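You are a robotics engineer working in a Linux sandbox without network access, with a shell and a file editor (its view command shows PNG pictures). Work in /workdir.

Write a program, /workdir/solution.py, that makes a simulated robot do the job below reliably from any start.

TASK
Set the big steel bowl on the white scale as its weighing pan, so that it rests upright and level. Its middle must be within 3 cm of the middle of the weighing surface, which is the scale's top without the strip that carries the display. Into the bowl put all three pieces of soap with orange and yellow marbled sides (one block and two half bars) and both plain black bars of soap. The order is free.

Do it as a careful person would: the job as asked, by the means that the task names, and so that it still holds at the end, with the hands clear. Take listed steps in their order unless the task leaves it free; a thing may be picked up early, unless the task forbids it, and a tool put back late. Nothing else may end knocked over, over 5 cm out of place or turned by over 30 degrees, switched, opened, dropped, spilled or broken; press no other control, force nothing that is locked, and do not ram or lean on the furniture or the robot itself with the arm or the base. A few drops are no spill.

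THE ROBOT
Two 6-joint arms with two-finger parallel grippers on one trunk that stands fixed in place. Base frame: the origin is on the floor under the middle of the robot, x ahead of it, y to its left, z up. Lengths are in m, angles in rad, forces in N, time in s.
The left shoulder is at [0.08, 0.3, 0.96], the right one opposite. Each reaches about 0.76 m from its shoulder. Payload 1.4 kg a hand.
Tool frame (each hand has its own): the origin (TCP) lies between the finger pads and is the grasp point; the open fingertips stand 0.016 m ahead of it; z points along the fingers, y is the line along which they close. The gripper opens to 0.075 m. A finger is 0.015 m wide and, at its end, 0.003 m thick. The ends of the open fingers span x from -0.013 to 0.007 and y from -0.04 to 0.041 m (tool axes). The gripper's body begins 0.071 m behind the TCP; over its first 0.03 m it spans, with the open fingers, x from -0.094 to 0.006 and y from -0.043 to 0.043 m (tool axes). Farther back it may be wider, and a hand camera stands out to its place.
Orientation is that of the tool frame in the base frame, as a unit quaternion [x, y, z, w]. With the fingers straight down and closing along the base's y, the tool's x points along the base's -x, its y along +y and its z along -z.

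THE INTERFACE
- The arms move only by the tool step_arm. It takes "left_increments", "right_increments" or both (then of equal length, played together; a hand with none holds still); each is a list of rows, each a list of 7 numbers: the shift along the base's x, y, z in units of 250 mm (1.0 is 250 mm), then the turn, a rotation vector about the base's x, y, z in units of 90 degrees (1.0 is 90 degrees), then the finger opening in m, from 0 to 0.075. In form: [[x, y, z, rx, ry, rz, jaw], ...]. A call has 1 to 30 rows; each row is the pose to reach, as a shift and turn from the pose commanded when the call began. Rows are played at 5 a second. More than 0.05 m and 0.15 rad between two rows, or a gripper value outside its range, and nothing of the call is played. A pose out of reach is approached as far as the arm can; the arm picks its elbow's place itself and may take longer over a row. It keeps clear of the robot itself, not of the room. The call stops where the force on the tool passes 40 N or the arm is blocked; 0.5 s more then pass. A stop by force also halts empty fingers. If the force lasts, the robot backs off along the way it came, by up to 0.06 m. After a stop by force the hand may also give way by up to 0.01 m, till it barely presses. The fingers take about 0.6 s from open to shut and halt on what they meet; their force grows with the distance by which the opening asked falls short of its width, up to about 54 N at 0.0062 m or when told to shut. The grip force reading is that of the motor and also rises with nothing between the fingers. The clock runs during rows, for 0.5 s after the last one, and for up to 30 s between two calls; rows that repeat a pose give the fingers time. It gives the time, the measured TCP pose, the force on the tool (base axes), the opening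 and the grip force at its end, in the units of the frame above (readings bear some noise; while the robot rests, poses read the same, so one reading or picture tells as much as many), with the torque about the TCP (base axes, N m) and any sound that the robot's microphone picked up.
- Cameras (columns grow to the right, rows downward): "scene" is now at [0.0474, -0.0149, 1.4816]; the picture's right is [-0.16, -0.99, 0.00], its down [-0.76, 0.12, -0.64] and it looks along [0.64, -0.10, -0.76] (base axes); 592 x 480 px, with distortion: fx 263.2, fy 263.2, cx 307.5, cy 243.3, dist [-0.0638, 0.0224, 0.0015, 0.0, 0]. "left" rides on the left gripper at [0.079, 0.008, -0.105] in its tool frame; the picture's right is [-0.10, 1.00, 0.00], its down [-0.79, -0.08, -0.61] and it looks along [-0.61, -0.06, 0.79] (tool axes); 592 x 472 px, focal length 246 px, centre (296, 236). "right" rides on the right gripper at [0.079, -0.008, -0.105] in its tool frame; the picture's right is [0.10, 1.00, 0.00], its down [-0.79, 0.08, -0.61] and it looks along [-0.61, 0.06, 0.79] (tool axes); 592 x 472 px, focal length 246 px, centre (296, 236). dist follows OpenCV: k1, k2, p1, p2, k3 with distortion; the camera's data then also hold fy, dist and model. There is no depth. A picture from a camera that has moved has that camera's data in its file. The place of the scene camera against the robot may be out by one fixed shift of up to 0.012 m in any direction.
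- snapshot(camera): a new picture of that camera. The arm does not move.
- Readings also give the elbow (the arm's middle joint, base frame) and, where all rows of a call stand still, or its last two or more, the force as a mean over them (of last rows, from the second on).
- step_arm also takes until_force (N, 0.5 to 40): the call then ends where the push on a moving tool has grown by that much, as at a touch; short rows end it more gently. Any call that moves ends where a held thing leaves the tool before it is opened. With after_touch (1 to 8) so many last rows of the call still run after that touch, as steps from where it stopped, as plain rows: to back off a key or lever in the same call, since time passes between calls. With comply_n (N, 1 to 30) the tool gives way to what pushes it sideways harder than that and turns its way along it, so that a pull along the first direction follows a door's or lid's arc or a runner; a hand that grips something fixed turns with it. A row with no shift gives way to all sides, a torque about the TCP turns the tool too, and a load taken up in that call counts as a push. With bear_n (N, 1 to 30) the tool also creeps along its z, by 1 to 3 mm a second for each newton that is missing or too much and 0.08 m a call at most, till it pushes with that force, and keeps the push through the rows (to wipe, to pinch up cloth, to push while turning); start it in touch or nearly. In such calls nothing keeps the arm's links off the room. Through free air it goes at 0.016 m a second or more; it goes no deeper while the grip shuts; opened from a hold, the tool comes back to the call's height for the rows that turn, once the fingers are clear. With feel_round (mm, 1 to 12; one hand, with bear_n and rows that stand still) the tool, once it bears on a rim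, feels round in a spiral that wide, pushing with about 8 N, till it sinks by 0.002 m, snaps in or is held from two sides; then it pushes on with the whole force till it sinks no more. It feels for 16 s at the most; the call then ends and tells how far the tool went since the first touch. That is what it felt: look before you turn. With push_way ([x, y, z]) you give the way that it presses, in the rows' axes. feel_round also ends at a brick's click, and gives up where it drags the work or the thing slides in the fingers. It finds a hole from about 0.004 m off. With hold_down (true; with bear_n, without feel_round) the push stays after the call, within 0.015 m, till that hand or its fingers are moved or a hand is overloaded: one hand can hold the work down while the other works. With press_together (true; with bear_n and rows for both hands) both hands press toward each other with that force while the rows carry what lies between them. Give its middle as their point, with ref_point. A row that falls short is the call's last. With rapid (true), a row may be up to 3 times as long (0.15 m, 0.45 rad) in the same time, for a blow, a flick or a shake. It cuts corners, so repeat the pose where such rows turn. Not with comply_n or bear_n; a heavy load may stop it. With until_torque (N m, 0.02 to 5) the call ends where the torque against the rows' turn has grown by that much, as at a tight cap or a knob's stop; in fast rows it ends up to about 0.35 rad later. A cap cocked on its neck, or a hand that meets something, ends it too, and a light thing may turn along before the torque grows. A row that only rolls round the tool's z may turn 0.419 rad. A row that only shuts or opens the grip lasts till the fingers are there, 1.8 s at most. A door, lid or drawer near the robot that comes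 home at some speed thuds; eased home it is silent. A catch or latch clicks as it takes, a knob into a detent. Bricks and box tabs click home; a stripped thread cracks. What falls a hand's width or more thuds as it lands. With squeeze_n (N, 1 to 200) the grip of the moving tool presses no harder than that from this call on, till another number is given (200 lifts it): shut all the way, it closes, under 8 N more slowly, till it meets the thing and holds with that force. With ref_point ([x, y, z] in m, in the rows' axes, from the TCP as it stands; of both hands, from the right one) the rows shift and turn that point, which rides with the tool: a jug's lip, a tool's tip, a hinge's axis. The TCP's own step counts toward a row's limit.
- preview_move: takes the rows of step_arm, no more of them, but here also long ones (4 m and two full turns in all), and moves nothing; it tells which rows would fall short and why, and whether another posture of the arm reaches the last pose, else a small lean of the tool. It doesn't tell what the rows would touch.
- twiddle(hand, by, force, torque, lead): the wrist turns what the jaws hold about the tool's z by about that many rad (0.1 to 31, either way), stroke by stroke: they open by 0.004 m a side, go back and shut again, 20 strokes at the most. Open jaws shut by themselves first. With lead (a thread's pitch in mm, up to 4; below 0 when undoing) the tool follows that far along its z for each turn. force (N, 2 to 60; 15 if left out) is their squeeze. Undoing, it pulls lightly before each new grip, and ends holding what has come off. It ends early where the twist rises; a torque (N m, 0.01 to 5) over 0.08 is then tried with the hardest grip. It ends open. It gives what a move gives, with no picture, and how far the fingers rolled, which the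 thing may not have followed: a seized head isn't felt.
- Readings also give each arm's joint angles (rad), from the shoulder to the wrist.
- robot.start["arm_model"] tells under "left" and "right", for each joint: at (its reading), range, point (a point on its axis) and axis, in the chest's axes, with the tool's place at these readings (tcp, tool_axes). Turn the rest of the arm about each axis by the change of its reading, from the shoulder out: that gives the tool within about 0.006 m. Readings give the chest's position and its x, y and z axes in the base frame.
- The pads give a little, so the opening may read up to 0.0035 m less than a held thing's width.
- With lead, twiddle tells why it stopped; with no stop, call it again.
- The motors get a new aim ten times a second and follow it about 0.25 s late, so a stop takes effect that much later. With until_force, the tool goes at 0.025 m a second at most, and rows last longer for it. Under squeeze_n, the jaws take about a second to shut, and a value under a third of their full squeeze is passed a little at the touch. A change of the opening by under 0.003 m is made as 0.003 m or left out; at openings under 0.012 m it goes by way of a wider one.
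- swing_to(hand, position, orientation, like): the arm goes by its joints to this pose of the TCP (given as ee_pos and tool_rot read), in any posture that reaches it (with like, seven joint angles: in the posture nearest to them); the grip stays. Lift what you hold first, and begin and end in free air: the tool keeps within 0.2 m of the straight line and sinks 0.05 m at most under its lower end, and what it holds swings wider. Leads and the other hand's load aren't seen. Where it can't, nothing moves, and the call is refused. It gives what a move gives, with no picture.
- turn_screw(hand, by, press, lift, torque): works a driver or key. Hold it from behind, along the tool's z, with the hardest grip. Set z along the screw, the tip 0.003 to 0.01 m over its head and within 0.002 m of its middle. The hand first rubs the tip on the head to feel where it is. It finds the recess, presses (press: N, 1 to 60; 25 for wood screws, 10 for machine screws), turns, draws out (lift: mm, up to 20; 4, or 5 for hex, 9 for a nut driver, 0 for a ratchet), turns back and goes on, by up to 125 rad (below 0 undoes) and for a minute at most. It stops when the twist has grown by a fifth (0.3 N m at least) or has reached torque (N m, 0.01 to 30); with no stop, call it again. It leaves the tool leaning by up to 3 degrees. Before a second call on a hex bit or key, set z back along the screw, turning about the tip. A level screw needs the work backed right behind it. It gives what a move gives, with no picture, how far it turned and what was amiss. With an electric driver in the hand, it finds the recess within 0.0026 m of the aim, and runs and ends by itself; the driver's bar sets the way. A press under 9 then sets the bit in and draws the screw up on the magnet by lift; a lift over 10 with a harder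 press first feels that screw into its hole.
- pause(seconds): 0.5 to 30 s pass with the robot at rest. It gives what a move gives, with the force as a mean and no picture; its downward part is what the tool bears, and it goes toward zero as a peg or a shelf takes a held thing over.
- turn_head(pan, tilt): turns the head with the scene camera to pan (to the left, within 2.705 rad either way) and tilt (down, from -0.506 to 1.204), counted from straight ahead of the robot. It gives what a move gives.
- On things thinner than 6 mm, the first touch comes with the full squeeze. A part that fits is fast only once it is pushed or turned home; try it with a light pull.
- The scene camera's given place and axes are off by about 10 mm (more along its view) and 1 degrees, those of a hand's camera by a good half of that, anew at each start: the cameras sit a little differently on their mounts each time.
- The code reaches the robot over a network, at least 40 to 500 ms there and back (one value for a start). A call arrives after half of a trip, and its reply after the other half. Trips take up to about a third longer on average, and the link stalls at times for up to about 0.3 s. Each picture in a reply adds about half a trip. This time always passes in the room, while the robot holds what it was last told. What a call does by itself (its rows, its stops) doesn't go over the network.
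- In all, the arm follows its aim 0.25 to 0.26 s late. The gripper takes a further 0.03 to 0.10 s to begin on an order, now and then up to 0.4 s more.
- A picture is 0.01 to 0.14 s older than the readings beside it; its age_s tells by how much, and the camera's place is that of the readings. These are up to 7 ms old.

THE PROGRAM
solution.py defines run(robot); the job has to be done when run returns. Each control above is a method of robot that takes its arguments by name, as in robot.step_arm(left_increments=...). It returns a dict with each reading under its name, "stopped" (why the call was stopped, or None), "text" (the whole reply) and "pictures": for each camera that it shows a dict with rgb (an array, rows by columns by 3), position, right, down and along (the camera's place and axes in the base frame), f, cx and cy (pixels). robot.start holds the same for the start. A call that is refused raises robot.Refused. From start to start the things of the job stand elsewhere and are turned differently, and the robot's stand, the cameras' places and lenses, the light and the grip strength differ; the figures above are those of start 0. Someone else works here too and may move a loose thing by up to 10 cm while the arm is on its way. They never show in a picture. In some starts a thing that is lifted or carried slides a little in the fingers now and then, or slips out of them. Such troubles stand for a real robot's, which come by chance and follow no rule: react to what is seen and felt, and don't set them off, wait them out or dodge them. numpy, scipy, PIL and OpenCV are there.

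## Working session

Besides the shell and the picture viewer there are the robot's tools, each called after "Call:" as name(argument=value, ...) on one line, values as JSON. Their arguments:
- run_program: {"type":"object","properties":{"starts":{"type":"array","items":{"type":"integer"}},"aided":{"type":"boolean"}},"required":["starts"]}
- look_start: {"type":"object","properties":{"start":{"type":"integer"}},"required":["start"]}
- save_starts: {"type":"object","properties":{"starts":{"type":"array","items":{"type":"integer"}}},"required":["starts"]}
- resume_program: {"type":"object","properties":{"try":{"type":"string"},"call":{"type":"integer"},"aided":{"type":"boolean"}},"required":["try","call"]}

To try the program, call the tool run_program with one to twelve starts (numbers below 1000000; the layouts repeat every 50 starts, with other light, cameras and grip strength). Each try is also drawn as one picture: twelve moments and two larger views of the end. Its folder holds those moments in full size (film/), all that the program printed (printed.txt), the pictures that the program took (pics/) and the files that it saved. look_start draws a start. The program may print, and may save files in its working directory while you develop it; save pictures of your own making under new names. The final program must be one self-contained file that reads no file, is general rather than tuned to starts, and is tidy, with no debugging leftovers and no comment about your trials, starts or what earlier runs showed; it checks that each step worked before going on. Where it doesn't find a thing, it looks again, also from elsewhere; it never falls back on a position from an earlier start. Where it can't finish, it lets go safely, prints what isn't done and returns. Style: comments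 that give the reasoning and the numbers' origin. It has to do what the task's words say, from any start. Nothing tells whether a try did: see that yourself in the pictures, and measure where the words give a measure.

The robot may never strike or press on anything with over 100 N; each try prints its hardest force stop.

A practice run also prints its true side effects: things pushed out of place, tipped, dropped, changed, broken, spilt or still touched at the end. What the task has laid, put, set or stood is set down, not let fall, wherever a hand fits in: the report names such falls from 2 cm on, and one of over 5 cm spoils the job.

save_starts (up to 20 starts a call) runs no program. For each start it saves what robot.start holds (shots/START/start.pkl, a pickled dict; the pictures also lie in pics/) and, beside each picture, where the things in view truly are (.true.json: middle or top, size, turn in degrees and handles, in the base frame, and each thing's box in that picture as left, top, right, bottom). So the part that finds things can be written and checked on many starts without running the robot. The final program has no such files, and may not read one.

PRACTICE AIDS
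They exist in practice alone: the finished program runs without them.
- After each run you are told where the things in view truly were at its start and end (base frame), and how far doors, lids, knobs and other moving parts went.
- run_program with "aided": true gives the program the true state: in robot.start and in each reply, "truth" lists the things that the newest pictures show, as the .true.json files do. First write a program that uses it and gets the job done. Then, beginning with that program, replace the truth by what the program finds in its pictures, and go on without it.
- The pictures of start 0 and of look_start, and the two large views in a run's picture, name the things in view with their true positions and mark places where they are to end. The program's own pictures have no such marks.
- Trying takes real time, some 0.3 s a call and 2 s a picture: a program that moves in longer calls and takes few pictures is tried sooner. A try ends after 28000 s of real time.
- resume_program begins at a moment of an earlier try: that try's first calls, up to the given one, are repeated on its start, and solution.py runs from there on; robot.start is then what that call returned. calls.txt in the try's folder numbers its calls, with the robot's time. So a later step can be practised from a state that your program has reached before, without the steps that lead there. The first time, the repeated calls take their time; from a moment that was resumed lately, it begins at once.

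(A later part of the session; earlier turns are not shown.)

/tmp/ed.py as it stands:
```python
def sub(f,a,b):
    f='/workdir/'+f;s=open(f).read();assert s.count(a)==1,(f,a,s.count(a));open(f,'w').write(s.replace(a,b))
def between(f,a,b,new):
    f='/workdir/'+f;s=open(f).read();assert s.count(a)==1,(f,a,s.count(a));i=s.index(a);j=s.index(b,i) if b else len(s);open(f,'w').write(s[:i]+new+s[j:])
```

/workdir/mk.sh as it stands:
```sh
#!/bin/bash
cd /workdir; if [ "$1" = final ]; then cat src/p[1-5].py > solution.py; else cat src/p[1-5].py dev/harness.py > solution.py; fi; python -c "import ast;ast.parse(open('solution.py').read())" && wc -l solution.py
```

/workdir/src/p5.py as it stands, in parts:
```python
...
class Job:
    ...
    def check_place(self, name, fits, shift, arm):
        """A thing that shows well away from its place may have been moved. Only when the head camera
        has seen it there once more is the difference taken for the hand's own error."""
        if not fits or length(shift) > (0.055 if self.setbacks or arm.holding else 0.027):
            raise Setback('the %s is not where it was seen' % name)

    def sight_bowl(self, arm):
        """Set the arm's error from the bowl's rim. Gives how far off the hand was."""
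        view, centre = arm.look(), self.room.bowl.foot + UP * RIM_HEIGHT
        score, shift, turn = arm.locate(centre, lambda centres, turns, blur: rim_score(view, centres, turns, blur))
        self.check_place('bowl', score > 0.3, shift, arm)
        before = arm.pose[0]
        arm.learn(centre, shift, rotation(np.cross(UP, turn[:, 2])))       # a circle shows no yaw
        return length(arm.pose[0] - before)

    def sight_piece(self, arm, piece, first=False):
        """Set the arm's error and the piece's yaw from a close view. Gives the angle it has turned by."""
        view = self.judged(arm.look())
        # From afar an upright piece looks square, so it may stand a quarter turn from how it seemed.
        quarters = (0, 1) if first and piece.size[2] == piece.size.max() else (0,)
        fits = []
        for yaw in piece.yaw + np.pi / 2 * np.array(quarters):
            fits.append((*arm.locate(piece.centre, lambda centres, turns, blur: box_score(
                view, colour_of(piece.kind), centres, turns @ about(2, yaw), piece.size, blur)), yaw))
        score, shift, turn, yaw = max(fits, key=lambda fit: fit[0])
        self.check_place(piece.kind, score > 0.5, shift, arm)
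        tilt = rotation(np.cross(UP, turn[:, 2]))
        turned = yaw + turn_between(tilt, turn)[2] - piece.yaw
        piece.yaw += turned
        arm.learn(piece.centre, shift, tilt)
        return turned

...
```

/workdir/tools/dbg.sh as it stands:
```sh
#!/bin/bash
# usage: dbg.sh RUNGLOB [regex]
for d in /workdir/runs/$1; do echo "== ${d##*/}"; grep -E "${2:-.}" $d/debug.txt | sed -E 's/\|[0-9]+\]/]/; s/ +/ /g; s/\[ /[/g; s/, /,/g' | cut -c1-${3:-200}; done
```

```bash
cd /workdir && cat tools/show.py tools/lib.py; ls runs | tr '\n' ' '; python - <<'E'
exec(open('/tmp/ed.py').read())
sub('src/p5.py',"self.check_place('bowl', score > 0.3, shift, arm)","self.check_place('bowl', score > (0.22 if arm.holding else 0.3), shift, arm)")
sub('src/p5.py',"self.check_place(piece.kind, score > 0.5, shift, arm)","self.check_place(piece.kind, score > (0.5 if first else 0.4), shift, arm)")
E
./mk.sh
```

```text
exec(open('/workdir/tools/lib.py').read())
L=[e for d in sorted(glob.glob('/workdir/runs/'+sys.argv[1])) for e in log(d)]
L=[e for e in L if eval(sys.argv[2],dict(e,w=e['what'],l=e.get('label')))] if len(sys.argv)>2 else L
if len(sys.argv)>3:L=eval('L['+sys.argv[3]+']')
cols=int(sys.argv[4]) if len(sys.argv)>4 else 4;s=min(1,1500/cols/592)
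cv2.imwrite('/workdir/view/a.png',mont([cv2.resize(picture(e),None,fx=s,fy=s,interpolation=cv2.INTER_AREA) for e in L],cols));print(len(L))
import sys,pickle,json,glob,time
sys.path.insert(0,'/workdir/tools')
from mont import mont
src=''.join(open(f).read() for f in sorted(glob.glob('/workdir/src/p?.py')))
open('/tmp/cat.py','w').write(src);exec(compile(src,'/tmp/cat.py','exec'))
np.set_printoptions(precision=3,suppress=True,linewidth=200)
def start(n): return pickle.load(open(f'/workdir/shots/{n}/start.pkl','rb'))
def truth(n):
    d=json.load(open(f'/workdir/shots/{n}/pics/000_scene.true.json'));return d if isinstance(d,list) else d['things']
def T(t,name): return [o for o in t if name in o['name']]
def bgr(v,s=1,g=1):
    return cv2.resize((255*np.clip(v.rgb[...,::-1],0,1)**g).astype(np.uint8),None,fx=s,fy=s,interpolation=cv2.INTER_CUBIC)
def seg(im,v,A,B,col,s=1):
    a,b=[((v.pixels(np.array(P))+.5)*s-.5)*16 for P in(A,B)]
    for p,q in zip(a,b):
        if abs(np.r_[p,q]).max()<1e6:cv2.line(im,tuple(map(int,p)),tuple(map(int,q)),col,1,cv2.LINE_AA,4)
E12=[(a,b) for a in range(8) for b in range(a+1,8) if bin(a^b).count('1')==1]
def drawbox(im,v,b,col,s=1):
    C=b.corners();seg(im,v,C[[a for a,_ in E12]],C[[a for _,a in E12]],col,s)
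def drawrim(im,v,foot,col,s=1):
    a=np.linspace(0,2*np.pi,80)
    for r in(RIM_OUTER,RIM_INNER):
        P=vector(r*np.cos(a),r*np.sin(a),RIM_HEIGHT)+foot;seg(im,v,P[:-1:2],P[1::2],col,s)
def true_room(t,bowl_on=True):
    pan=np.array(T(t,'pan')[0]['top']);o=pan*[1,1,0];k=[x for x in t if x['name']=='marbled soap bar'][0]
    P=[Box('marbled block',k['centre'],np.radians(k['yaw']+28+90),[.044,.036,.089]),
       Box('marbled half bar',o+[-.066,.29,.916],np.radians(72),[.091,.023,.038]),Box('marbled half bar',o+[-.067,.289,.879],np.radians(72),[.091,.023,.038]),
       Box('black bar',o+[-.022,.147,.9005],np.pi/2,[.088,.058,.027]),Box('black bar',o+[-.026,.141,.8735],np.pi/2,[.088,.058,.027])]
    b=np.array(T(t,'bowl')[0]['centre'])
    return Room(pan[0]-.122,Box('scale',o+[.018,0,.869],0,SCALE),Bowl(pan if bowl_on else [b[0],b[1],BENCH]),P)
def true_stock(pan):
    o=pan*[1,1,0];return [Box('',o+[.016,.312,.901],0,[.06,.108,.082]),Box('',o+[.136,.444,.893],0,[.3,.09,.066]),Box('',o+[.205,.229,.893],0,[.3,.088,.066]),Box('',o+[.22,.34,.893],0,[.3,.09,.066])]
class Fake:
    def __init__(s,n): s.start=start(n)
def describe(R):
    z=R[:,2];return f'tilt {np.degrees(np.arccos(-z[2])):.0f}'
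def parked():
    out=[]
    for d in sorted(glob.glob('/workdir/runs/012_start*')):
        L=pickle.load(open(d+'/log.pkl','rb'));n=int(d.split('start')[1]);out.append((n,L['scene']['pictures']['scene']))
    for n in(1,5,15):
        L=pickle.load(open(f'/workdir/runs/007_start{n}/log.pkl','rb'))
        out.append((n,[e for e in L[1:] if 'scene' in e.get('pictures',{})][0]['pictures']['scene']))
    return out
def unflat(o):
    if isinstance(o,dict) and '_c' in o:
        r=object.__new__(globals()[o['_c']]);r.__dict__.update({k:unflat(v) for k,v in o.items() if k!='_c'});return r
    return [unflat(x) for x in o] if isinstance(o,list) else o
def log(d):
    L=pickle.load(open(d+'/log.pkl','rb'))
    for e in L:
        e['run']=d
        for k in('room','piece'):
            if k in e:e[k]=unflat(e[k])
    return L
def view_of(e):
    if e['what']=='survey':
        v=View(e['pic']);v.position=v.position+(0 if e['shift'] is None else e['shift']);return v
    if e['what']=='peek':
        p,R=e['pose'];return View(e['pic'],p+R@e['camera'][0],R@e['camera'][1])
    v=View(e['pic'],e['position'],e['axes']);v.seen=np.unpackbits(e['seen'])[:v.seen.size].reshape(v.seen.shape).astype(np.float32);return v
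def drawpose(im,v,c,R,size,col,s=1):
    C=placed(CORNERS*size,c,R);seg(im,v,C[[a for a,_ in E12]],C[[a for _,a in E12]],col,s)
def drawring(im,v,c,R,col,s=1):
    a=np.linspace(0,2*np.pi,120)
    for r in(RIM_OUTER,RIM_INNER):
        P=placed(vector(r*np.cos(a),r*np.sin(a),0),c,R);k=((P-v.position)@v.axes)[:,2]>0.02;k=k[:-1:2]&k[1::2];seg(im,v,P[:-1:2][k],P[1::2][k],col,s)
def picture(e):
    v=view_of(e);im=bgr(v,1,0.8)
    if e['what']=='survey':
        im=bgr(v,2);r=e['room'];drawrim(im,v,r.bowl.foot,(0,255,0),2);drawbox(im,v,r.scale,(0,0,255),2)
        for b in r.pieces:drawbox(im,v,b,(255,0,0),2)
        c=(v.pixels(r.pan+[0,0.1,0])*2).astype(int);im=im[max(0,c[1]-260):c[1]+212,max(0,c[0]-296):c[0]+296]
    elif e['what']=='peek':
        if len(e['load']):
            for q in v.pixels(placed(e['load'],*e['pose'])).astype(int):cv2.circle(im,tuple(map(int,q)),1,(255,0,0),-1)
    else:
        im[v.seen<.5]=im[v.seen<.5]*.6+(60,0,60)
        if e['fits']:
            k=int(np.argmax([f[1] for f in e['fits']]));pv,sc,sh,tu=e['fits'][k][:4]
            if e['what']=='sight_bowl':drawring(im,v,pv,np.eye(3),(0,0,255));drawring(im,v,pv+sh,tu,(0,255,0))
            else:
                p=e['piece'];drawpose(im,v,pv,p.axes,p.size,(0,0,255));drawpose(im,v,pv+sh,tu@about(2,p.yaw+k*np.pi/2),p.size,(0,255,0))
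            cv2.putText(im,'%.2f'%sc,(3,40),0,.6,(0,255,255),2)
    cv2.putText(im,'%s %d %s'%(e['run'][-9:],e['call'],e.get('label',e['what'])),(3,18),0,.6,(0,255,255),2)
    return im
003_start3 004_start3 005_start0 006_start0 007_start1 007_start15 007_start5 008_start5 009_start5 010_start5 011_start5 012_start0 012_start10 012_start18 012_start2 012_start20 012_start3 012_start34 012_start4 012_start6 012_start7 012_start8 012_start9 013_start5 014_start5 015_start0 015_start10 015_start5 015_start9 016_start0 016_start10 016_start2 1382 solution.py
```

Call:
run_program(starts=[20,34,17,1,3,4,6,7], aided=true)

```text
start 20: the program ran to its end; ended at 466 s after 333 calls; force stops 0; side effects: marbled soap bar was let fall 3 cm into its place; picture: runs/017_start20/film.png
truly, at the start (base frame, m): steel mixing bowl middle [0.617, -0.443, 0.922], turned -167.0 degrees; kitchen scale pan top [0.612, -0.13, 0.878], turned 90.0 degrees; marbled soap half bar middle [0.546, 0.16, 0.916], turned -90.0 degrees; marbled soap half bar middle [0.545, 0.159, 0.879], turned -90.0 degrees; marbled soap bar middle [0.54, 0.308, 0.904], turned 50.0 degrees; tar soap bar middle [0.59, 0.017, 0.9], turned -90.0 degrees; tar soap bar middle [0.586, 0.011, 0.873], turned -90.0 degrees; clay soap bar middle [0.608, 0.314, 0.893], turned -90.0 degrees; clay soap bar middle [0.63, 0.314, 0.893], turned -90.0 degrees; plain soap bar middle [0.627, 0.191, 0.873], turned -90.0 degrees; plain soap bar middle [0.627, 0.19, 0.9], turned -90.0 degrees; rose soap bar middle [0.652, 0.315, 0.893], turned -90.0 degrees; plain soap bar middle [0.629, 0.173, 0.929], turned -90.0 degrees; rose soap bar middle [0.672, 0.314, 0.892], turned -90.0 degrees; rose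 soap bar middle [0.695, 0.314, 0.892], turned -90.0 degrees; sage soap bar middle [0.695, 0.21, 0.893], turned -90.0 degrees
truly, at the end (base frame, m): steel mixing bowl middle [0.6, -0.127, 0.94], turned -147.0 degrees; marbled soap half bar middle [0.577, -0.12, 0.935], turned 159.0 degrees; marbled soap half bar middle [0.573, -0.149, 0.91], turned 161.0 degrees; tar soap bar middle [0.611, -0.093, 0.923], turned -31.0 degrees; tar soap bar middle [0.588, -0.12, 0.971], turned -39.0 degrees
truly, parts that move: press ram slides from 0 (shut) to 38 (open) mm: -0 at the start, -0 to -0 on the way, -0 at the end; press lever turns from 0 (shut) to 90 (open) degrees: -0 at the start, -0 to -0 on the way, -0 at the end; kitchen scale tare button slides from 0 (shut) to 2 (open) mm: -0 at the start, -0 to -0 on the way, -0 at the end
Looking again, because the bowl is not where it was seen.
The bowl stands on the scale with all five pieces of soap in it.

start 34: the program ran to its end; ended at 762 s after 472 calls; force stops 0; side effects: none; picture: runs/017_start34/film.png
truly, at the start (base frame, m): steel mixing bowl middle [0.641, -0.394, 0.922], turned -89.0 degrees; kitchen scale pan top [0.612, -0.13, 0.878], turned 90.0 degrees; marbled soap half bar middle [0.546, 0.16, 0.916], turned -90.0 degrees; marbled soap half bar middle [0.545, 0.159, 0.879], turned -90.0 degrees; marbled soap bar middle [0.538, 0.314, 0.904], turned -138.0 degrees; tar soap bar middle [0.59, 0.017, 0.9], turned -90.0 degrees; tar soap bar middle [0.586, 0.011, 0.873], turned -90.0 degrees; clay soap bar middle [0.608, 0.314, 0.893], turned -90.0 degrees; clay soap bar middle [0.63, 0.314, 0.893], turned -90.0 degrees; plain soap bar middle [0.627, 0.191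, 0.873], turned -90.0 degrees; plain soap bar middle [0.627, 0.19, 0.9], turned -90.0 degrees; rose soap bar middle [0.652, 0.315, 0.893], turned -90.0 degrees; plain soap bar middle [0.629, 0.173, 0.929], turned -90.0 degrees; rose soap bar middle [0.672, 0.314, 0.892], turned -90.0 degrees; rose soap bar middle [0.695, 0.314, 0.892], turned -90.0 degrees; sage soap bar middle [0.695, 0.21, 0.893], turned -90.0 degrees
truly, at the end (base frame, m): steel mixing bowl middle [0.6, -0.12, 0.94], turned -83.0 degrees; marbled soap half bar middle [0.563, -0.1, 0.935], turned 172.0 degrees; marbled soap half bar middle [0.606, -0.063, 0.919], turned -160.0 degrees; marbled soap bar middle [0.594, -0.112, 0.898], turned 105.0 degrees; tar soap bar middle [0.586, -0.153, 0.924], turned -6.0 degrees; tar soap bar middle [0.581, -0.149, 0.97], turned -28.0 degrees
truly, parts that move: press lever turns from 0 (shut) to 90 (open) degrees: -0 at the start, -0 to -0 on the way, -0 at the end; press ram slides from 0 (shut) to 38 (open) mm: -0 at the start, -0 to -0 on the way, -0 at the end; kitchen scale tare button slides from 0 (shut) to 2 (open) mm: -0 at the start, -0 to -0 on the way, -0 at the end
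Looking again, because the bowl is not where it was seen.
Looking again, because something is in the hand's way.
The bowl stands on the scale with all five pieces of soap in it.

start 17: the program ran to its end; ended at 615 s after 376 calls; force stops 2, the hardest at 40 N; side effects: none; picture: runs/017_start17/film.png
truly, at the start (base frame, m): steel mixing bowl middle [0.64, -0.31, 0.922], turned -90.0 degrees; kitchen scale pan top [0.612, -0.08, 0.878], turned 90.0 degrees; marbled soap half bar middle [0.546, 0.21, 0.916], turned -90.0 degrees; marbled soap half bar middle [0.545, 0.209, 0.879], turned -90.0 degrees; marbled soap bar middle [0.534, 0.304, 0.904], turned 164.0 degrees; tar soap bar middle [0.59, 0.067, 0.9], turned -90.0 degrees; tar soap bar middle [0.586, 0.061, 0.873], turned -90.0 degrees; clay soap bar middle [0.608, 0.364, 0.893], turned -90.0 degrees; plain soap bar middle [0.627, 0.241, 0.873], turned -90.0 degrees; plain soap bar middle [0.627, 0.24, 0.9], turned -90.0 degrees; clay soap bar middle [0.63, 0.364, 0.893], turned -90.0 degrees; plain soap bar middle [0.629, 0.223, 0.929], turned -90.0 degrees; rose soap bar middle [0.652, 0.365, 0.893], turned -90.0 degrees; rose soap bar middle [0.672, 0.364, 0.892], turned -90.0 degrees; sage soap bar middle [0.695, 0.26, 0.893], turned -90.0 degrees; rose soap bar middle [0.695, 0.364, 0.892], turned -90.0 degrees
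truly, at the end (base frame, m): steel mixing bowl middle [0.617, -0.088, 0.94], turned -85.0 degrees; marbled soap half bar middle [0.614, -0.094, 0.893], turned 87.0 degrees; marbled soap half bar middle [0.614, -0.049, 0.965], turned 160.0 degrees; marbled soap bar middle [0.652, -0.039, 0.936], turned 52.0 degrees; tar soap bar middle [0.617, -0.075, 0.918], turned -39.0 degrees; tar soap bar middle [0.601, -0.086, 0.945], turned -37.0 degrees; clay soap bar middle [0.608, 0.364, 0.893], turned -90.0 degrees
truly, parts that move: kitchen scale tare button slides from 0 (shut) to 2 (open) mm: -0 at the start, -0 to -0 on the way, -0 at the end; press lever turns from 0 (shut) to 90 (open) degrees: -0 at the start, -0 to -0 on the way, -0 at the end; press ram slides from 0 (shut) to 38 (open) mm: -0 at the start, -0 to -0 on the way, -0 at the end
Looking again, because the marbled block is not where it was seen.
Looking again, because the marbled block is not where it was seen.
Looking again, because the marbled half bar is not where it was seen.
Looking again, because the hand's view does not agree with its readings.
Looking again, because the arm was stopped: stopped in row 1 (left hand): the force on the tool passed its limit at 40 N (the readings are from after the stop); the commanded pose is now the measured one.
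Looking again, because the arm was stopped: stopped in row 8 (left hand): the force on the tool passed its limit at 40 N (the readings are from after the stop); the commanded pose is now the measured one.
Looking again, because the load slipped out of the fingers.
The bowl stands on the scale with all five pieces of soap in it.

start 1: the program ran to its end; ended at 593 s after 319 calls; force stops 0; side effects: none; picture: runs/017_start1/film.png
truly, at the start (base frame, m): steel mixing bowl middle [0.571, -0.366, 0.922], turned 92.0 degrees; kitchen scale pan top [0.562, -0.13, 0.878], turned 90.0 degrees; marbled soap half bar middle [0.496, 0.16, 0.916], turned -90.0 degrees; marbled soap half bar middle [0.495, 0.159, 0.879], turned -90.0 degrees; marbled soap bar middle [0.489, 0.312, 0.904], turned -71.0 degrees; tar soap bar middle [0.54, 0.017, 0.9], turned -90.0 degrees; tar soap bar middle [0.536, 0.011, 0.873], turned -90.0 degrees; clay soap bar middle [0.558, 0.314, 0.893], turned -90.0 degrees; clay soap bar middle [0.58, 0.314, 0.893], turned -90.0 degrees; plain soap bar middle [0.577, 0.191, 0.873], turned -90.0 degrees; plain soap bar middle [0.577, 0.19, 0.9], turned -90.0 degrees; rose soap bar middle [0.602, 0.315, 0.893], turned -90.0 degrees; plain soap bar middle [0.579, 0.173, 0.929], turned -90.0 degrees; rose soap bar middle [0.622, 0.314, 0.892], turned -90.0 degrees; kitchen scale middle [0.58, -0.13, 0.869], turned 90.0 degrees; rose soap bar middle [0.645, 0.314, 0.892], turned -90.0 degrees
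truly, at the end (base frame, m): steel mixing bowl middle [0.552, -0.134, 0.94], turned 92.0 degrees; marbled soap half bar middle [0.526, -0.171, 0.907], turned 161.0 degrees; marbled soap half bar middle [0.564, -0.114, 0.903], turned 169.0 degrees; marbled soap bar middle [0.548, -0.137, 0.902], turned 59.0 degrees; tar soap bar middle [0.551, -0.142, 0.938], turned -31.0 degrees; tar soap bar middle [0.509, -0.177, 0.944], turned -39.0 degrees; clay soap bar middle [0.558, 0.314, 0.893], turned -90.0 degrees; clay soap bar middle [0.58, 0.314, 0.893], turned -90.0 degrees; rose soap bar middle [0.602, 0.315, 0.893], turned -90.0 degrees
truly, parts that move: kitchen scale tare button slides from 0 (shut) to 2 (open) mm: -0 at the start, -0 to -0 on the way, -0 at the end; press lever turns from 0 (shut) to 90 (open) degrees: -0 at the start, -0 to -0 on the way, -0 at the end; press ram slides from 0 (shut) to 38 (open) mm: -0 at the start, -0 to -0 on the way, -0 at the end
Looking again, because the load slipped out of the fingers.
The bowl stands on the scale with all five pieces of soap in it.

start 3: the program ran to its end; ended at 511 s after 320 calls; force stops 0; side effects: none; picture: runs/017_start3/film.png
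truly, at the start (base frame, m): steel mixing bowl middle [0.517, -0.355, 0.922], turned -8.0 degrees; kitchen scale pan top [0.512, -0.08, 0.878], turned 90.0 degrees; marbled soap half bar middle [0.446, 0.21, 0.916], turned -90.0 degrees; marbled soap half bar middle [0.445, 0.209, 0.879], turned -90.0 degrees; marbled soap bar middle [0.426, 0.316, 0.904], turned -158.0 degrees; tar soap bar middle [0.49, 0.067, 0.9], turned -90.0 degrees; tar soap bar middle [0.486, 0.061, 0.873], turned -90.0 degrees; clay soap bar middle [0.508, 0.364, 0.893], turned -90.0 degrees; plain soap bar middle [0.527, 0.241, 0.873], turned -90.0 degrees; plain soap bar middle [0.527, 0.24, 0.9], turned -90.0 degrees; clay soap bar middle [0.53, 0.364, 0.893], turned -90.0 degrees; plain soap bar middle [0.529, 0.223, 0.929], turned -90.0 degrees; rose soap bar middle [0.552, 0.365, 0.893], turned -90.0 degrees; rose soap bar middle [0.572, 0.364, 0.892], turned -90.0 degrees; sage soap bar middle [0.595, 0.26, 0.893], turned -90.0 degrees; rose soap bar middle [0.595, 0.364, 0.892], turned -90.0 degrees
truly, at the end (base frame, m): steel mixing bowl middle [0.521, -0.072, 0.94], turned -17.0 degrees; kitchen scale pan top [0.512, -0.08, 0.878], turned 90.0 degrees; marbled soap half bar middle [0.497, -0.068, 0.941], turned 159.0 degrees; marbled soap half bar middle [0.531, -0.046, 0.907], turned 172.0 degrees; marbled soap bar middle [0.521, -0.071, 0.902], turned 62.0 degrees; tar soap bar middle [0.504, -0.108, 0.921], turned -30.0 degrees; tar soap bar middle [0.556, -0.039, 0.938], turned -34.0 degrees; clay soap bar middle [0.508, 0.364, 0.893], turned -90.0 degrees; clay soap bar middle [0.53, 0.364, 0.893], turned -90.0 degrees; rose soap bar middle [0.552, 0.365, 0.893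], turned -90.0 degrees; rose soap bar middle [0.572, 0.364, 0.892], turned -90.0 degrees; rose soap bar middle [0.595, 0.364, 0.892], turned -90.0 degrees; plain soap bar middle [0.529, 0.223, 0.929], turned -90.0 degrees; plain soap bar middle [0.527, 0.24, 0.9], turned -90.0 degrees; plain soap bar middle [0.527, 0.241, 0.873], turned -90.0 degrees; rose soap bar middle [0.621, 0.365, 0.893], turned -90.0 degrees
truly, parts that move: press lever turns from 0 (shut) to 90 (open) degrees: -0 at the start, -0 to -0 on the way, -0 at the end; press ram slides from 0 (shut) to 38 (open) mm: -0 at the start, -0 to -0 on the way, -0 at the end; kitchen scale tare button slides from 0 (shut) to 2 (open) mm: -0 at the start, -0 to -0 on the way, -0 at the end
Looking again, because the bowl is not where it was seen.
Looking again, because something is in the hand's way.
The bowl stands on the scale with all five pieces of soap in it.

start 4: the program ran to its end; ended at 470 s after 298 calls; force stops 0; side effects: none; picture: runs/017_start4/film.png
truly, at the start (base frame, m): steel mixing bowl middle [0.54, -0.31, 0.922], turned -90.0 degrees; kitchen scale pan top [0.512, -0.08, 0.878], turned 90.0 degrees; marbled soap half bar middle [0.446, 0.21, 0.916], turned -90.0 degrees; marbled soap half bar middle [0.445, 0.209, 0.879], turned -90.0 degrees; marbled soap bar middle [0.437, 0.439, 0.904], turned -118.0 degrees; tar soap bar middle [0.49, 0.067, 0.9], turned -90.0 degrees; tar soap bar middle [0.486, 0.061, 0.873], turned -90.0 degrees; clay soap bar middle [0.508, 0.364, 0.893], turned -90.0 degrees; plain soap bar middle [0.527, 0.241, 0.873], turned -90.0 degrees; plain soap bar middle [0.527, 0.24, 0.9], turned -90.0 degrees; clay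 soap bar middle [0.53, 0.364, 0.893], turned -90.0 degrees; plain soap bar middle [0.529, 0.223, 0.929], turned -90.0 degrees; rose soap bar middle [0.552, 0.365, 0.893], turned -90.0 degrees; rose soap bar middle [0.572, 0.364, 0.892], turned -90.0 degrees; sage soap bar middle [0.595, 0.26, 0.893], turned -90.0 degrees; rose soap bar middle [0.595, 0.364, 0.892], turned -90.0 degrees
truly, at the end (base frame, m): steel mixing bowl middle [0.511, -0.074, 0.94], turned -91.0 degrees; marbled soap half bar middle [0.48, -0.097, 0.902], turned 135.0 degrees; marbled soap half bar middle [0.47, -0.074, 0.925], turned 138.0 degrees; marbled soap bar middle [0.516, -0.069, 0.901], turned -144.0 degrees; tar soap bar middle [0.536, -0.044, 0.929], turned -39.0 degrees; tar soap bar middle [0.5, -0.092, 0.948], turned -39.0 degrees; clay soap bar middle [0.508, 0.364, 0.893], turned -90.0 degrees; clay soap bar middle [0.53, 0.364, 0.893], turned -90.0 degrees; rose soap bar middle [0.552, 0.365, 0.893], turned -90.0 degrees; rose soap bar middle [0.572, 0.364, 0.892], turned -90.0 degrees; rose soap bar middle [0.595, 0.364, 0.892], turned -90.0 degrees; plain soap bar middle [0.529, 0.223, 0.929], turned -90.0 degrees; plain soap bar middle [0.527, 0.24, 0.9], turned -90.0 degrees; plain soap bar middle [0.527, 0.241, 0.873], turned -90.0 degrees; rose soap bar middle [0.621, 0.365, 0.893], turned -90.0 degrees
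truly, parts that move: kitchen scale tare button slides from 0 (shut) to 2 (open) mm: -0 at the start, -0 to -0 on the way, -0 at the end; press lever turns from 0 (shut) to 90 (open) degrees: -0 at the start, -0 to -0 on the way, -0 at the end; press ram slides from 0 (shut) to 38 (open) mm: -0 at the start, -0 to -0 on the way, -0 at the end
Looking again, because the bowl is not where it was seen.
The bowl stands on the scale with all five pieces of soap in it.

start 6: the program ran to its end; ended at 564 s after 286 calls; force stops 0; side effects: none; picture: runs/017_start6/film.png
truly, at the start (base frame, m): steel mixing bowl middle [0.575, -0.256, 0.922], turned 0.0 degrees; kitchen scale pan top [0.562, 0.02, 0.878], turned 90.0 degrees; marbled soap half bar middle [0.496, 0.31, 0.916], turned -90.0 degrees; marbled soap half bar middle [0.495, 0.309, 0.879], turned -90.0 degrees; marbled soap bar middle [0.494, 0.442, 0.904], turned 173.0 degrees; tar soap bar middle [0.54, 0.167, 0.9], turned -90.0 degrees; tar soap bar middle [0.536, 0.161, 0.873], turned -90.0 degrees; plain soap bar middle [0.577, 0.34, 0.9], turned -90.0 degrees; plain soap bar middle [0.577, 0.341, 0.873], turned -90.0 degrees; plain soap bar middle [0.579, 0.323, 0.929], turned -90.0 degrees; soap crumb middle [0.57, 0.225, 0.861], turned -82.0 degrees; clay soap bar middle [0.558, 0.464, 0.893], turned -90.0 degrees; charcoal soap bar middle [0.629, 0.249, 0.893], turned -90.0 degrees; clay soap bar middle [0.58, 0.464, 0.893], turned -90.0 degrees; sage soap bar middle [0.645, 0.36, 0.893], turned -90.0 degrees; rose soap bar middle [0.602, 0.465, 0.893], turned -90.0 degrees
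truly, at the end (base frame, m): steel mixing bowl middle [0.571, -0.116, 0.931], turned 1.0 degrees; kitchen scale pan top [0.562, 0.02, 0.878], turned 90.0 degrees; marbled soap half bar middle [0.515, 0.299, 0.916], turned -109.0 degrees; marbled soap half bar middle [0.514, 0.297, 0.879], turned -110.0 degrees; marbled soap bar middle [0.565, -0.127, 0.889], turned 67.0 degrees; tar soap bar middle [0.54, 0.167, 0.9], turned -90.0 degrees; tar soap bar middle [0.536, 0.161, 0.873], turned -90.0 degrees; clay soap bar middle [0.558, 0.464, 0.893], turned -90.0 degrees; clay soap bar middle [0.58, 0.464, 0.893], turned -90.0 degrees; rose soap bar middle [0.602, 0.465, 0.893], turned -90.0 degrees; plain soap bar middle [0.588, 0.322, 0.929], turned -87.0 degrees; rose soap bar middle [0.622, 0.464, 0.892], turned -90.0 degrees; plain soap bar middle [0.588, 0.339, 0.9], turned -85.0 degrees; plain soap bar middle [0.586, 0.34, 0.873], turned -86.0 degrees; soap shaving middle [0.501, 0.238, 0.861], turned -120.0 degrees; rose soap bar middle [0.645, 0.464, 0.892], turned -90.0 degrees
truly, parts that move: press lever turns from 0 (shut) to 90 (open) degrees: -0 at the start, -0 to -0 on the way, -0 at the end; press ram slides from 0 (shut) to 38 (open) mm: -0 at the start, -0 to -0 on the way, -0 at the end; kitchen scale tare button slides from 0 (shut) to 2 (open) mm: -0 at the start, -0 to -0 on the way, -0 at the end
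Looking again, because the marbled half bar is not where it was seen.
Looking again, because the bowl is not where it was seen.
Looking again, because the black bar is not where it was seen.
Looking again, because the black bar is not where it was seen.
Looking again, because the bowl is not where it was seen.
Looking again, because the scale and the bowl are not in sight.
Looking again, because the scale and the bowl are not in sight.
Looking again, because the hand's view does not agree with its readings.
Looking again, because the scale and the bowl are not in sight.
Not done: the bowl not in the middle of the scale; 2 of the marbled half bar pieces not known to be in the bowl; 2 of the black bar pieces not known to be in the bowl.

start 7: the program ran to its end; ended at 518 s after 301 calls; force stops 0; side effects: none; picture: runs/017_start7/film.png
truly, at the start (base frame, m): steel mixing bowl middle [0.534, -0.269, 0.922], turned -89.0 degrees; kitchen scale pan top [0.512, -0.03, 0.878], turned 90.0 degrees; marbled soap half bar middle [0.446, 0.26, 0.916], turned -90.0 degrees; marbled soap half bar middle [0.445, 0.259, 0.879], turned -90.0 degrees; marbled soap bar middle [0.426, 0.399, 0.904], turned -121.0 degrees; tar soap bar middle [0.49, 0.117, 0.9], turned -90.0 degrees; tar soap bar middle [0.486, 0.111, 0.873], turned -90.0 degrees; plain soap bar middle [0.527, 0.291, 0.873], turned -90.0 degrees; plain soap bar middle [0.527, 0.29, 0.9], turned -90.0 degrees; plain soap bar middle [0.529, 0.273, 0.929], turned -90.0 degrees; clay soap bar middle [0.508, 0.414, 0.893], turned -90.0 degrees; clay soap bar middle [0.53, 0.414, 0.893], turned -90.0 degrees; rose soap bar middle [0.552, 0.415, 0.893], turned -90.0 degrees; sage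 soap bar middle [0.595, 0.31, 0.893], turned -90.0 degrees; rose soap bar middle [0.572, 0.414, 0.892], turned -90.0 degrees; charcoal soap bar middle [0.579, 0.199, 0.893], turned -90.0 degrees
truly, at the end (base frame, m): steel mixing bowl middle [0.527, -0.027, 0.94], turned -91.0 degrees; marbled soap half bar middle [0.533, -0.018, 0.893], turned 149.0 degrees; marbled soap bar middle [0.528, 0.02, 0.924], turned -131.0 degrees; tar soap bar middle [0.507, -0.037, 0.931], turned -37.0 degrees; tar soap bar middle [0.503, -0.034, 0.958], turned -32.0 degrees; clay soap bar middle [0.508, 0.414, 0.893], turned -90.0 degrees; clay soap bar middle [0.53, 0.414, 0.893], turned -90.0 degrees; rose soap bar middle [0.552, 0.415, 0.893], turned -90.0 degrees; rose soap bar middle [0.572, 0.414, 0.892], turned -90.0 degrees; plain soap bar middle [0.529, 0.273, 0.929], turned -90.0 degrees; plain soap bar middle [0.527, 0.29, 0.9], turned -90.0 degrees; plain soap bar middle [0.527, 0.291, 0.873], turned -90.0 degrees; rose soap bar middle [0.595, 0.414, 0.892], turned -90.0 degrees; rose soap bar middle [0.621, 0.415, 0.893], turned -90.0 degrees
truly, parts that move: press lever turns from 0 (shut) to 90 (open) degrees: -0 at the start, -0 to -0 on the way, -0 at the end; press ram slides from 0 (shut) to 38 (open) mm: -0 at the start, -0 to -0 on the way, -0 at the end; kitchen scale tare button slides from 0 (shut) to 2 (open) mm: -0 at the start, -0 to -0 on the way, -0 at the end
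Looking again, because the marbled block is not where it was seen.
Looking again, because the marbled block is not where it was seen.
The bowl stands on the scale with all five pieces of soap in it.
```

```bash
cd /workdir && tools/dbg.sh 017_start6 . 190
```

```text
== 017_start6
[4] SURVEY pan [557 24 878] yaw 0.0 front -113 bowl [17 -279 -18] half[-66,290,879]72/38 half[-66,290,917]72/38 lack[-22,144,874]92/27 lack[-22,144,900]92/27 ed b[-66,426,904]123/89
[4] truth steb[575,-256,922](0,0) kit [562,20,878](90,None) marh[496,310,916](-90,0) marh[495,309,879](-90,0) marb[494,442,904](173,0) tarr[540,167,900](-90,0) tarr[536,161,873](-90,0)
[4] CARRY [-100.3 -100.3 41.3]
[9] bowl 0.50[11 2 -3][1 -1 0] err [-10 -1 7] [-1.3 0.9]
[14] bowl 0.52[5 -1 -1][0 -1 0] err [-15 0 9] [-1.4 1.5]
[20] took 16
[21] peek took ('ste',[580,-254,924],-2.0,1)
[24] move miss [-1 0 6] lead [11 7 34] slack 81
[36] feel 14 lags 5 3 4 3 2 4 5 9 13 17 side [6 5 0]
[39] station True [6 4 0] goal [0 0 0] [('steel mixing b',[567,27,942],-3.0,2)]
[42] move miss [0 0 8] lead [14 11 38] slack 73
[53] feel 15 lags 1 0 1 1 2 3 7 11 15 side [3 2 0]
[57] station True [-3 -1 0] goal [0 0 0] [('steel mixing b',[559,23,943],-5.0,3)]
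[58] peek release ('ste',[559,23,943],-5.0,3)
[60] peek released ('ste',[563,28,940],-6.0,0)
[64] SURVEY bowl [4 8 0] half[-66,290,879]72/38 half[-66,290,917]72/38 lack[-22,146,874]89/27 lack[-22,146,900]89/27 ed b[-65,428,904]121/89
[64] truth steb[563,28,940](-6,0) kit [562,20,878](90,None) marh[496,310,916](-90,0) marh[495,309,879](-90,0) marb[494,442,904](173,0) tarr[540,167,900](-90,0) tarr[536,161,873](-90,0)
[64] GRIP marbled block rel [-2 3 31] p[491 454 935] head 118 tilt 40 bank -1 w 36 back [-0.239 0.331 0.913] cost 0.046
[67] piece 0.82[10 -24 -5][-3 2 -11] 0.80[8 -21 -6][-1 -3 -12] err [-14 17 6] [2.8 -1.9]
[67] GRIP marbled block rel [-1 3 30] p[491 454 935] head 123 tilt 40 bank -0 w 36 back [-0.24 0.334 0.911] cost 0.055
[69] piece 0.95[1 3 -1][0 -3 -2] err [-7 14 8] [3. 1.3]
[71] piece 0.90[3 -2 0][-2 0 2] err [-10 12 9] [5.2 1.8]
[76] piece 0.95[3 -4 2][-1 0 0] err [-13 15 7] [6.1 1.7]
[81] took 35
[82] peek took ('mar',[495,442,905],-169.0,1)
[84] move miss [-1 0 6] lead [0 0 12] slack 10
[84] LAY p[-46 20 54] head -25 tilt 31 bank -0 mid [-22 7 42] back [-0.257 0.118 0.959] cost 0.045
[88] bowl 0.28[-14 22 -13][5 3 2] err [-4 1 14] [1. -1.5]
[90] bowl 0.49[-3 5 1][2 3 0] err [-4 -3 8] [-0.6 -4.3]
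[106] feel 9 lags -1 -1 -1 0 -1 0 0 0 -1 0 2 5 8 side [8 -4 3] above plan -9 range 11
[107] peek release ('mar',[-18,6,39],59.0,74) believed [-10 2 37] bowl ([563,28,940],-6.0,0)
[109] peek released ('mar',[-5,0,24],65.0,90)
[112] move miss [3 -3 -4] lead [0 -2 3] slack 1
[115] SURVEY bowl [4 8 0] half[-66,290,879]72/38 half[-66,290,917]72/38 lack[-22,145,874]89/27 lack[-22,145,900]89/27
[115] GRIP marbled half bar rel [-8 -25 5] p[483 288 922] head 72 tilt 40 bank -0 w 23 back [-0.082 -0.242 0.967] cost 0.068
[118] piece 0.77[6 -2 -4][0 0 -2] err [-9 -1 12] [-0.2 -4. ]
[121] piece 0.82[3 6 1][0 -1 -1] err [-10 -8 11] [0.2 -2.8]
[125] piece 0.74[-1 -16 -28][0 0 -10] err [-10 -8 11] [0.2 -2.8]
[125] SETBACK the marbled half bar is not where it was seen ['transfer','pick','sight_piece','check_place'] [[477,281,952],[252,-501,1106]]
[129] SURVEY bowl [4 8 0] half[-66,289,879]72/38 half[-66,289,917]72/38 lack[-22,146,874]89/27 lack[-22,146,900]89/27
[129] truth steb[563,28,940](-6,0) kit [562,20,878](90,None) marh[496,310,916](-90,0) marh[495,309,879](-90,0) marb[558,28,902](65,90) tarr[540,167,900](-90,0) tarr[536,161,873](-90,0)
[129] GRIP marbled half bar rel [-8 -25 5] p[483 288 922] head 72 tilt 40 bank -0 w 23 back [-0.066 -0.207 0.976] cost 0.068
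[132] piece 0.60[-2 -6 -2][0 1 -3] err [-9 -2 13] [0.1 -3.6]
[135] piece 0.82[1 4 2][0 -1 1] err [-9 -6 12] [-0.1 -3. ]
[139] piece 0.80[-4 -11 -26][1 1 1] err [-6 6 38] [-1.3 -3.6]
[145] took 22
[146] peek took ('mar',[498,309,916],-88.0,1)
[148] LAY p[-56 -16 66] head -27 tilt 31 bank -3 mid [-32 -28 59] back [-0.252 0.156 0.955] cost 0.062
[152] bowl 0.15[-15 29 -5][0 -1 1] err [-6 6 38] [-1.3 -3.6]
[152] SETBACK the bowl is not where it was seen ['transfer','lay','sight_bowl','check_place'] [[476,34,1051],[252,-501,1106]]
[155] peek release ('mar',[-96,435,49],-89.0,1) believed [-71 279 39] bowl ([594,-127,929],4.0,9)
[157] peek released ('mar',[-96,435,49],-89.0,0)
[161] station False [4 8 0] goal [0 0 0] [('steel mixing b',[594,-127,929],4.0,9)]
[163] SURVEY bowl [42 -165 -18] half[-67,284,879]72/38 half[-67,284,917]72/38 lack[-23,142,874]91/27 lack[-23,142,900]91/27
[163] truth steb[594,-127,929](4,9) kit [562,20,878](90,None) marh[498,308,916](-89,0) marh[497,307,879](-89,0) marb[588,-141,888](73,88) tarr[540,167,900](-90,0) tarr[536,161,873](-90,0)
[163] CARRY [-100.3 -100.3 41.3]
[168] bowl 0.38[-7 6 3][8 -1 -1] err [-7 2 25] [-9.8 2.2]
[172] bowl 0.47[1 2 4][1 1 -2] err [-9 1 23] [-10.8 1.4]
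[177] took 16
[178] peek took ('ste',[600,-133,930],0.0,12)
[195] feel 16 lags 0 1 1 1 1 5 9 13 17 side [6 4 0]
[199] station False [0 0 0] goal [0 0 0] [('steel mixing b',[564,31,949],-4.0,13)]
[200] peek release ('ste',[564,31,949],-4.0,13)
[202] peek released ('ste',[562,34,940],0.0,0)
[206] SURVEY bowl [3 14 0] half[-65,287,879]73/38 half[-65,287,917]73/38 lack[-20,147,874]90/27 lack[-20,147,900]90/27
[206] GRIP black bar rel [0 23 12] p[537 194 912] head 92 tilt 5 bank -5 w 58 back [-0.133 0.563 0.815] cost 0.119
[209] piece 0.46[0 10 7][0 0 -1] err [-6 6 38] [-1.3 -3.6]
[209] SETBACK the black bar is not where it was seen ['transfer','pick','sight_piece','check_place'] [[527,231,1009],[251,-501,1105]]
[213] SURVEY bowl [3 14 0] half[-65,287,879]74/38 half[-65,287,917]74/38 lack[-20,147,874]89/27 lack[-20,147,900]89/27
[213] truth steb[562,34,940](0,0) marh[498,308,916](-89,0) marh[497,307,879](-89,0) marb[554,14,902](71,90) tarr[540,167,900](-90,0) tarr[536,161,873](-90,0)
[213] GRIP black bar rel [0 24 12] p[537 195 912] head 91 tilt 6 bank -5 w 58 back [-0.132 0.605 0.785] cost 0.124
[216] piece 0.49[-1 9 8][-4 -2 -1] err [-6 6 38] [-1.3 -3.6]
[216] SETBACK the black bar is not where it was seen ['transfer','pick','sight_piece','check_place'] [[529,234,1009],[251,-501,1105]]
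[220] SURVEY bowl [3 14 0] half[-65,287,879]74/38 half[-65,287,917]74/38 lack[-20,147,874]89/27 lack[-20,147,900]89/27
[220] truth steb[562,34,940](0,0) marh[498,308,916](-89,0) marh[497,307,879](-89,0) marb[554,14,902](71,90) tarr[540,167,900](-90,0) tarr[536,161,873](-90,0)
[220] GRIP marbled half bar rel [-7 -26 5] p[485 285 922] head 74 tilt 40 bank -1 w 23 back [0.037 0.192 0.981] cost 0.063
[223] piece 0.64[-2 -17 -8][-1 0 -11] err [-4 20 46] [0. -3.6]
[223] GRIP marbled half bar rel [-12 -24 5] p[481 287 922] head 63 tilt 40 bank 0 w 23 back [-0.185 -0.364 0.913] cost 0.058
[225] piece 0.79[13 16 -3][-1 2 -7] err [-20 2 47] [1.4 -5.2]
[227] piece 0.70[9 4 2][1 -1 -7] err [-28 -1 47] [0.4 -3.8]
[229] piece 0.65[5 3 -1][2 -1 1] err [-32 -2 50] [-1.7 -2.4]
[234] took 22
[235] peek took ('mar',[515,300,916],-109.0,1)
[237] LAY p[-55 -15 66] head -29 tilt 32 bank -4 mid [-33 -28 57] back [-0.243 0.166 0.956] cost 0.060
[242] bowl 0.14[-22 14 -1][0 0 -1] err [-32 -2 50] [-1.7 -2.4]
[242] SETBACK the bowl is not where it was seen ['transfer','lay','sight_bowl','check_place'] [[479,40,1061],[251,-501,1105]]
[245] peek release ('mar',[-56,415,47],-109.0,2) believed [-67 271 39] bowl ([571,-116,931],1.0,13)
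[247] peek released ('mar',[-56,415,47],-109.0,0)
[251] station False [3 14 0] goal [0 0 0] [('steel mixing b',[571,-116,931],1.0,13)]
[253] station False [3 14 0] goal [0 0 0] [('steel mixing b',[571,-116,931],1.0,13)]
[255] station False [3 14 0] goal [0 0 0] [('steel mixing b',[571,-116,931],1.0,13)]
[257] station False [3 14 0] goal [0 0 0] [('steel mixing b',[571,-116,931],1.0,13)]
[257] SETBACK the scale and the bowl are not in sight ['survey'] [[250,499,1105],[251,-501,1105]]
[259] station False [3 14 0] goal [0 0 0] [('steel mixing b',[571,-116,931],1.0,13)]
[261] station False [3 14 0] goal [0 0 0] [('steel mixing b',[571,-116,931],1.0,13)]
[263] station False [3 14 0] goal [0 0 0] [('steel mixing b',[571,-116,931],1.0,13)]
[265] station False [3 14 0] goal [0 0 0] [('steel mixing b',[571,-116,931],1.0,13)]
[265] SETBACK the scale and the bowl are not in sight ['survey'] [[250,499,1105],[251,-501,1105]]
[267] station False [3 14 0] goal [0 0 0] [('steel mixing b',[571,-116,931],1.0,13)]
[269] station False [3 14 0] goal [0 0 0] [('steel mixing b',[571,-116,931],1.0,13)]
[271] SURVEY bowl [23 -129 -18] half[-46,282,879]52/38 half[-46,282,917]52/38 lack[-22,149,874]89/27 lack[-22,149,900]89/27
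[271] truth steb[571,-116,931](1,13) kit [562,20,878](90,None) marh[515,299,916](-109,0) marh[514,297,879](-110,0) marb[565,-127,889](67,86) tarr[540,167,900](-90,0) tarr[536,161,873](-90,0)
[271] CARRY [-100.3 -100.3 41.3]
[276] bowl 0.41[-7 -29 4][2 -2 -1] err [0 0 0] [0. 0.]
[276] SETBACK the hand's view does not agree with its readings ['set_bowl','sight_bowl','learn'] [[250,499,1105],[566,-238,1013]]
[280] station False [23 -129 -18] goal [0 0 0] [('steel mixing b',[571,-116,931],1.0,13)]
[282] station False [23 -129 -18] goal [0 0 0] [('steel mixing b',[571,-116,931],1.0,13)]
[284] station False [23 -129 -18] goal [0 0 0] [('steel mixing b',[571,-116,931],1.0,13)]
[286] station False [23 -129 -18] goal [0 0 0] [('steel mixing b',[571,-116,931],1.0,13)]
[286] SETBACK the scale and the bowl are not in sight ['survey'] [[250,499,1105],[251,-500,1107]]
[286] END cpu 102
```

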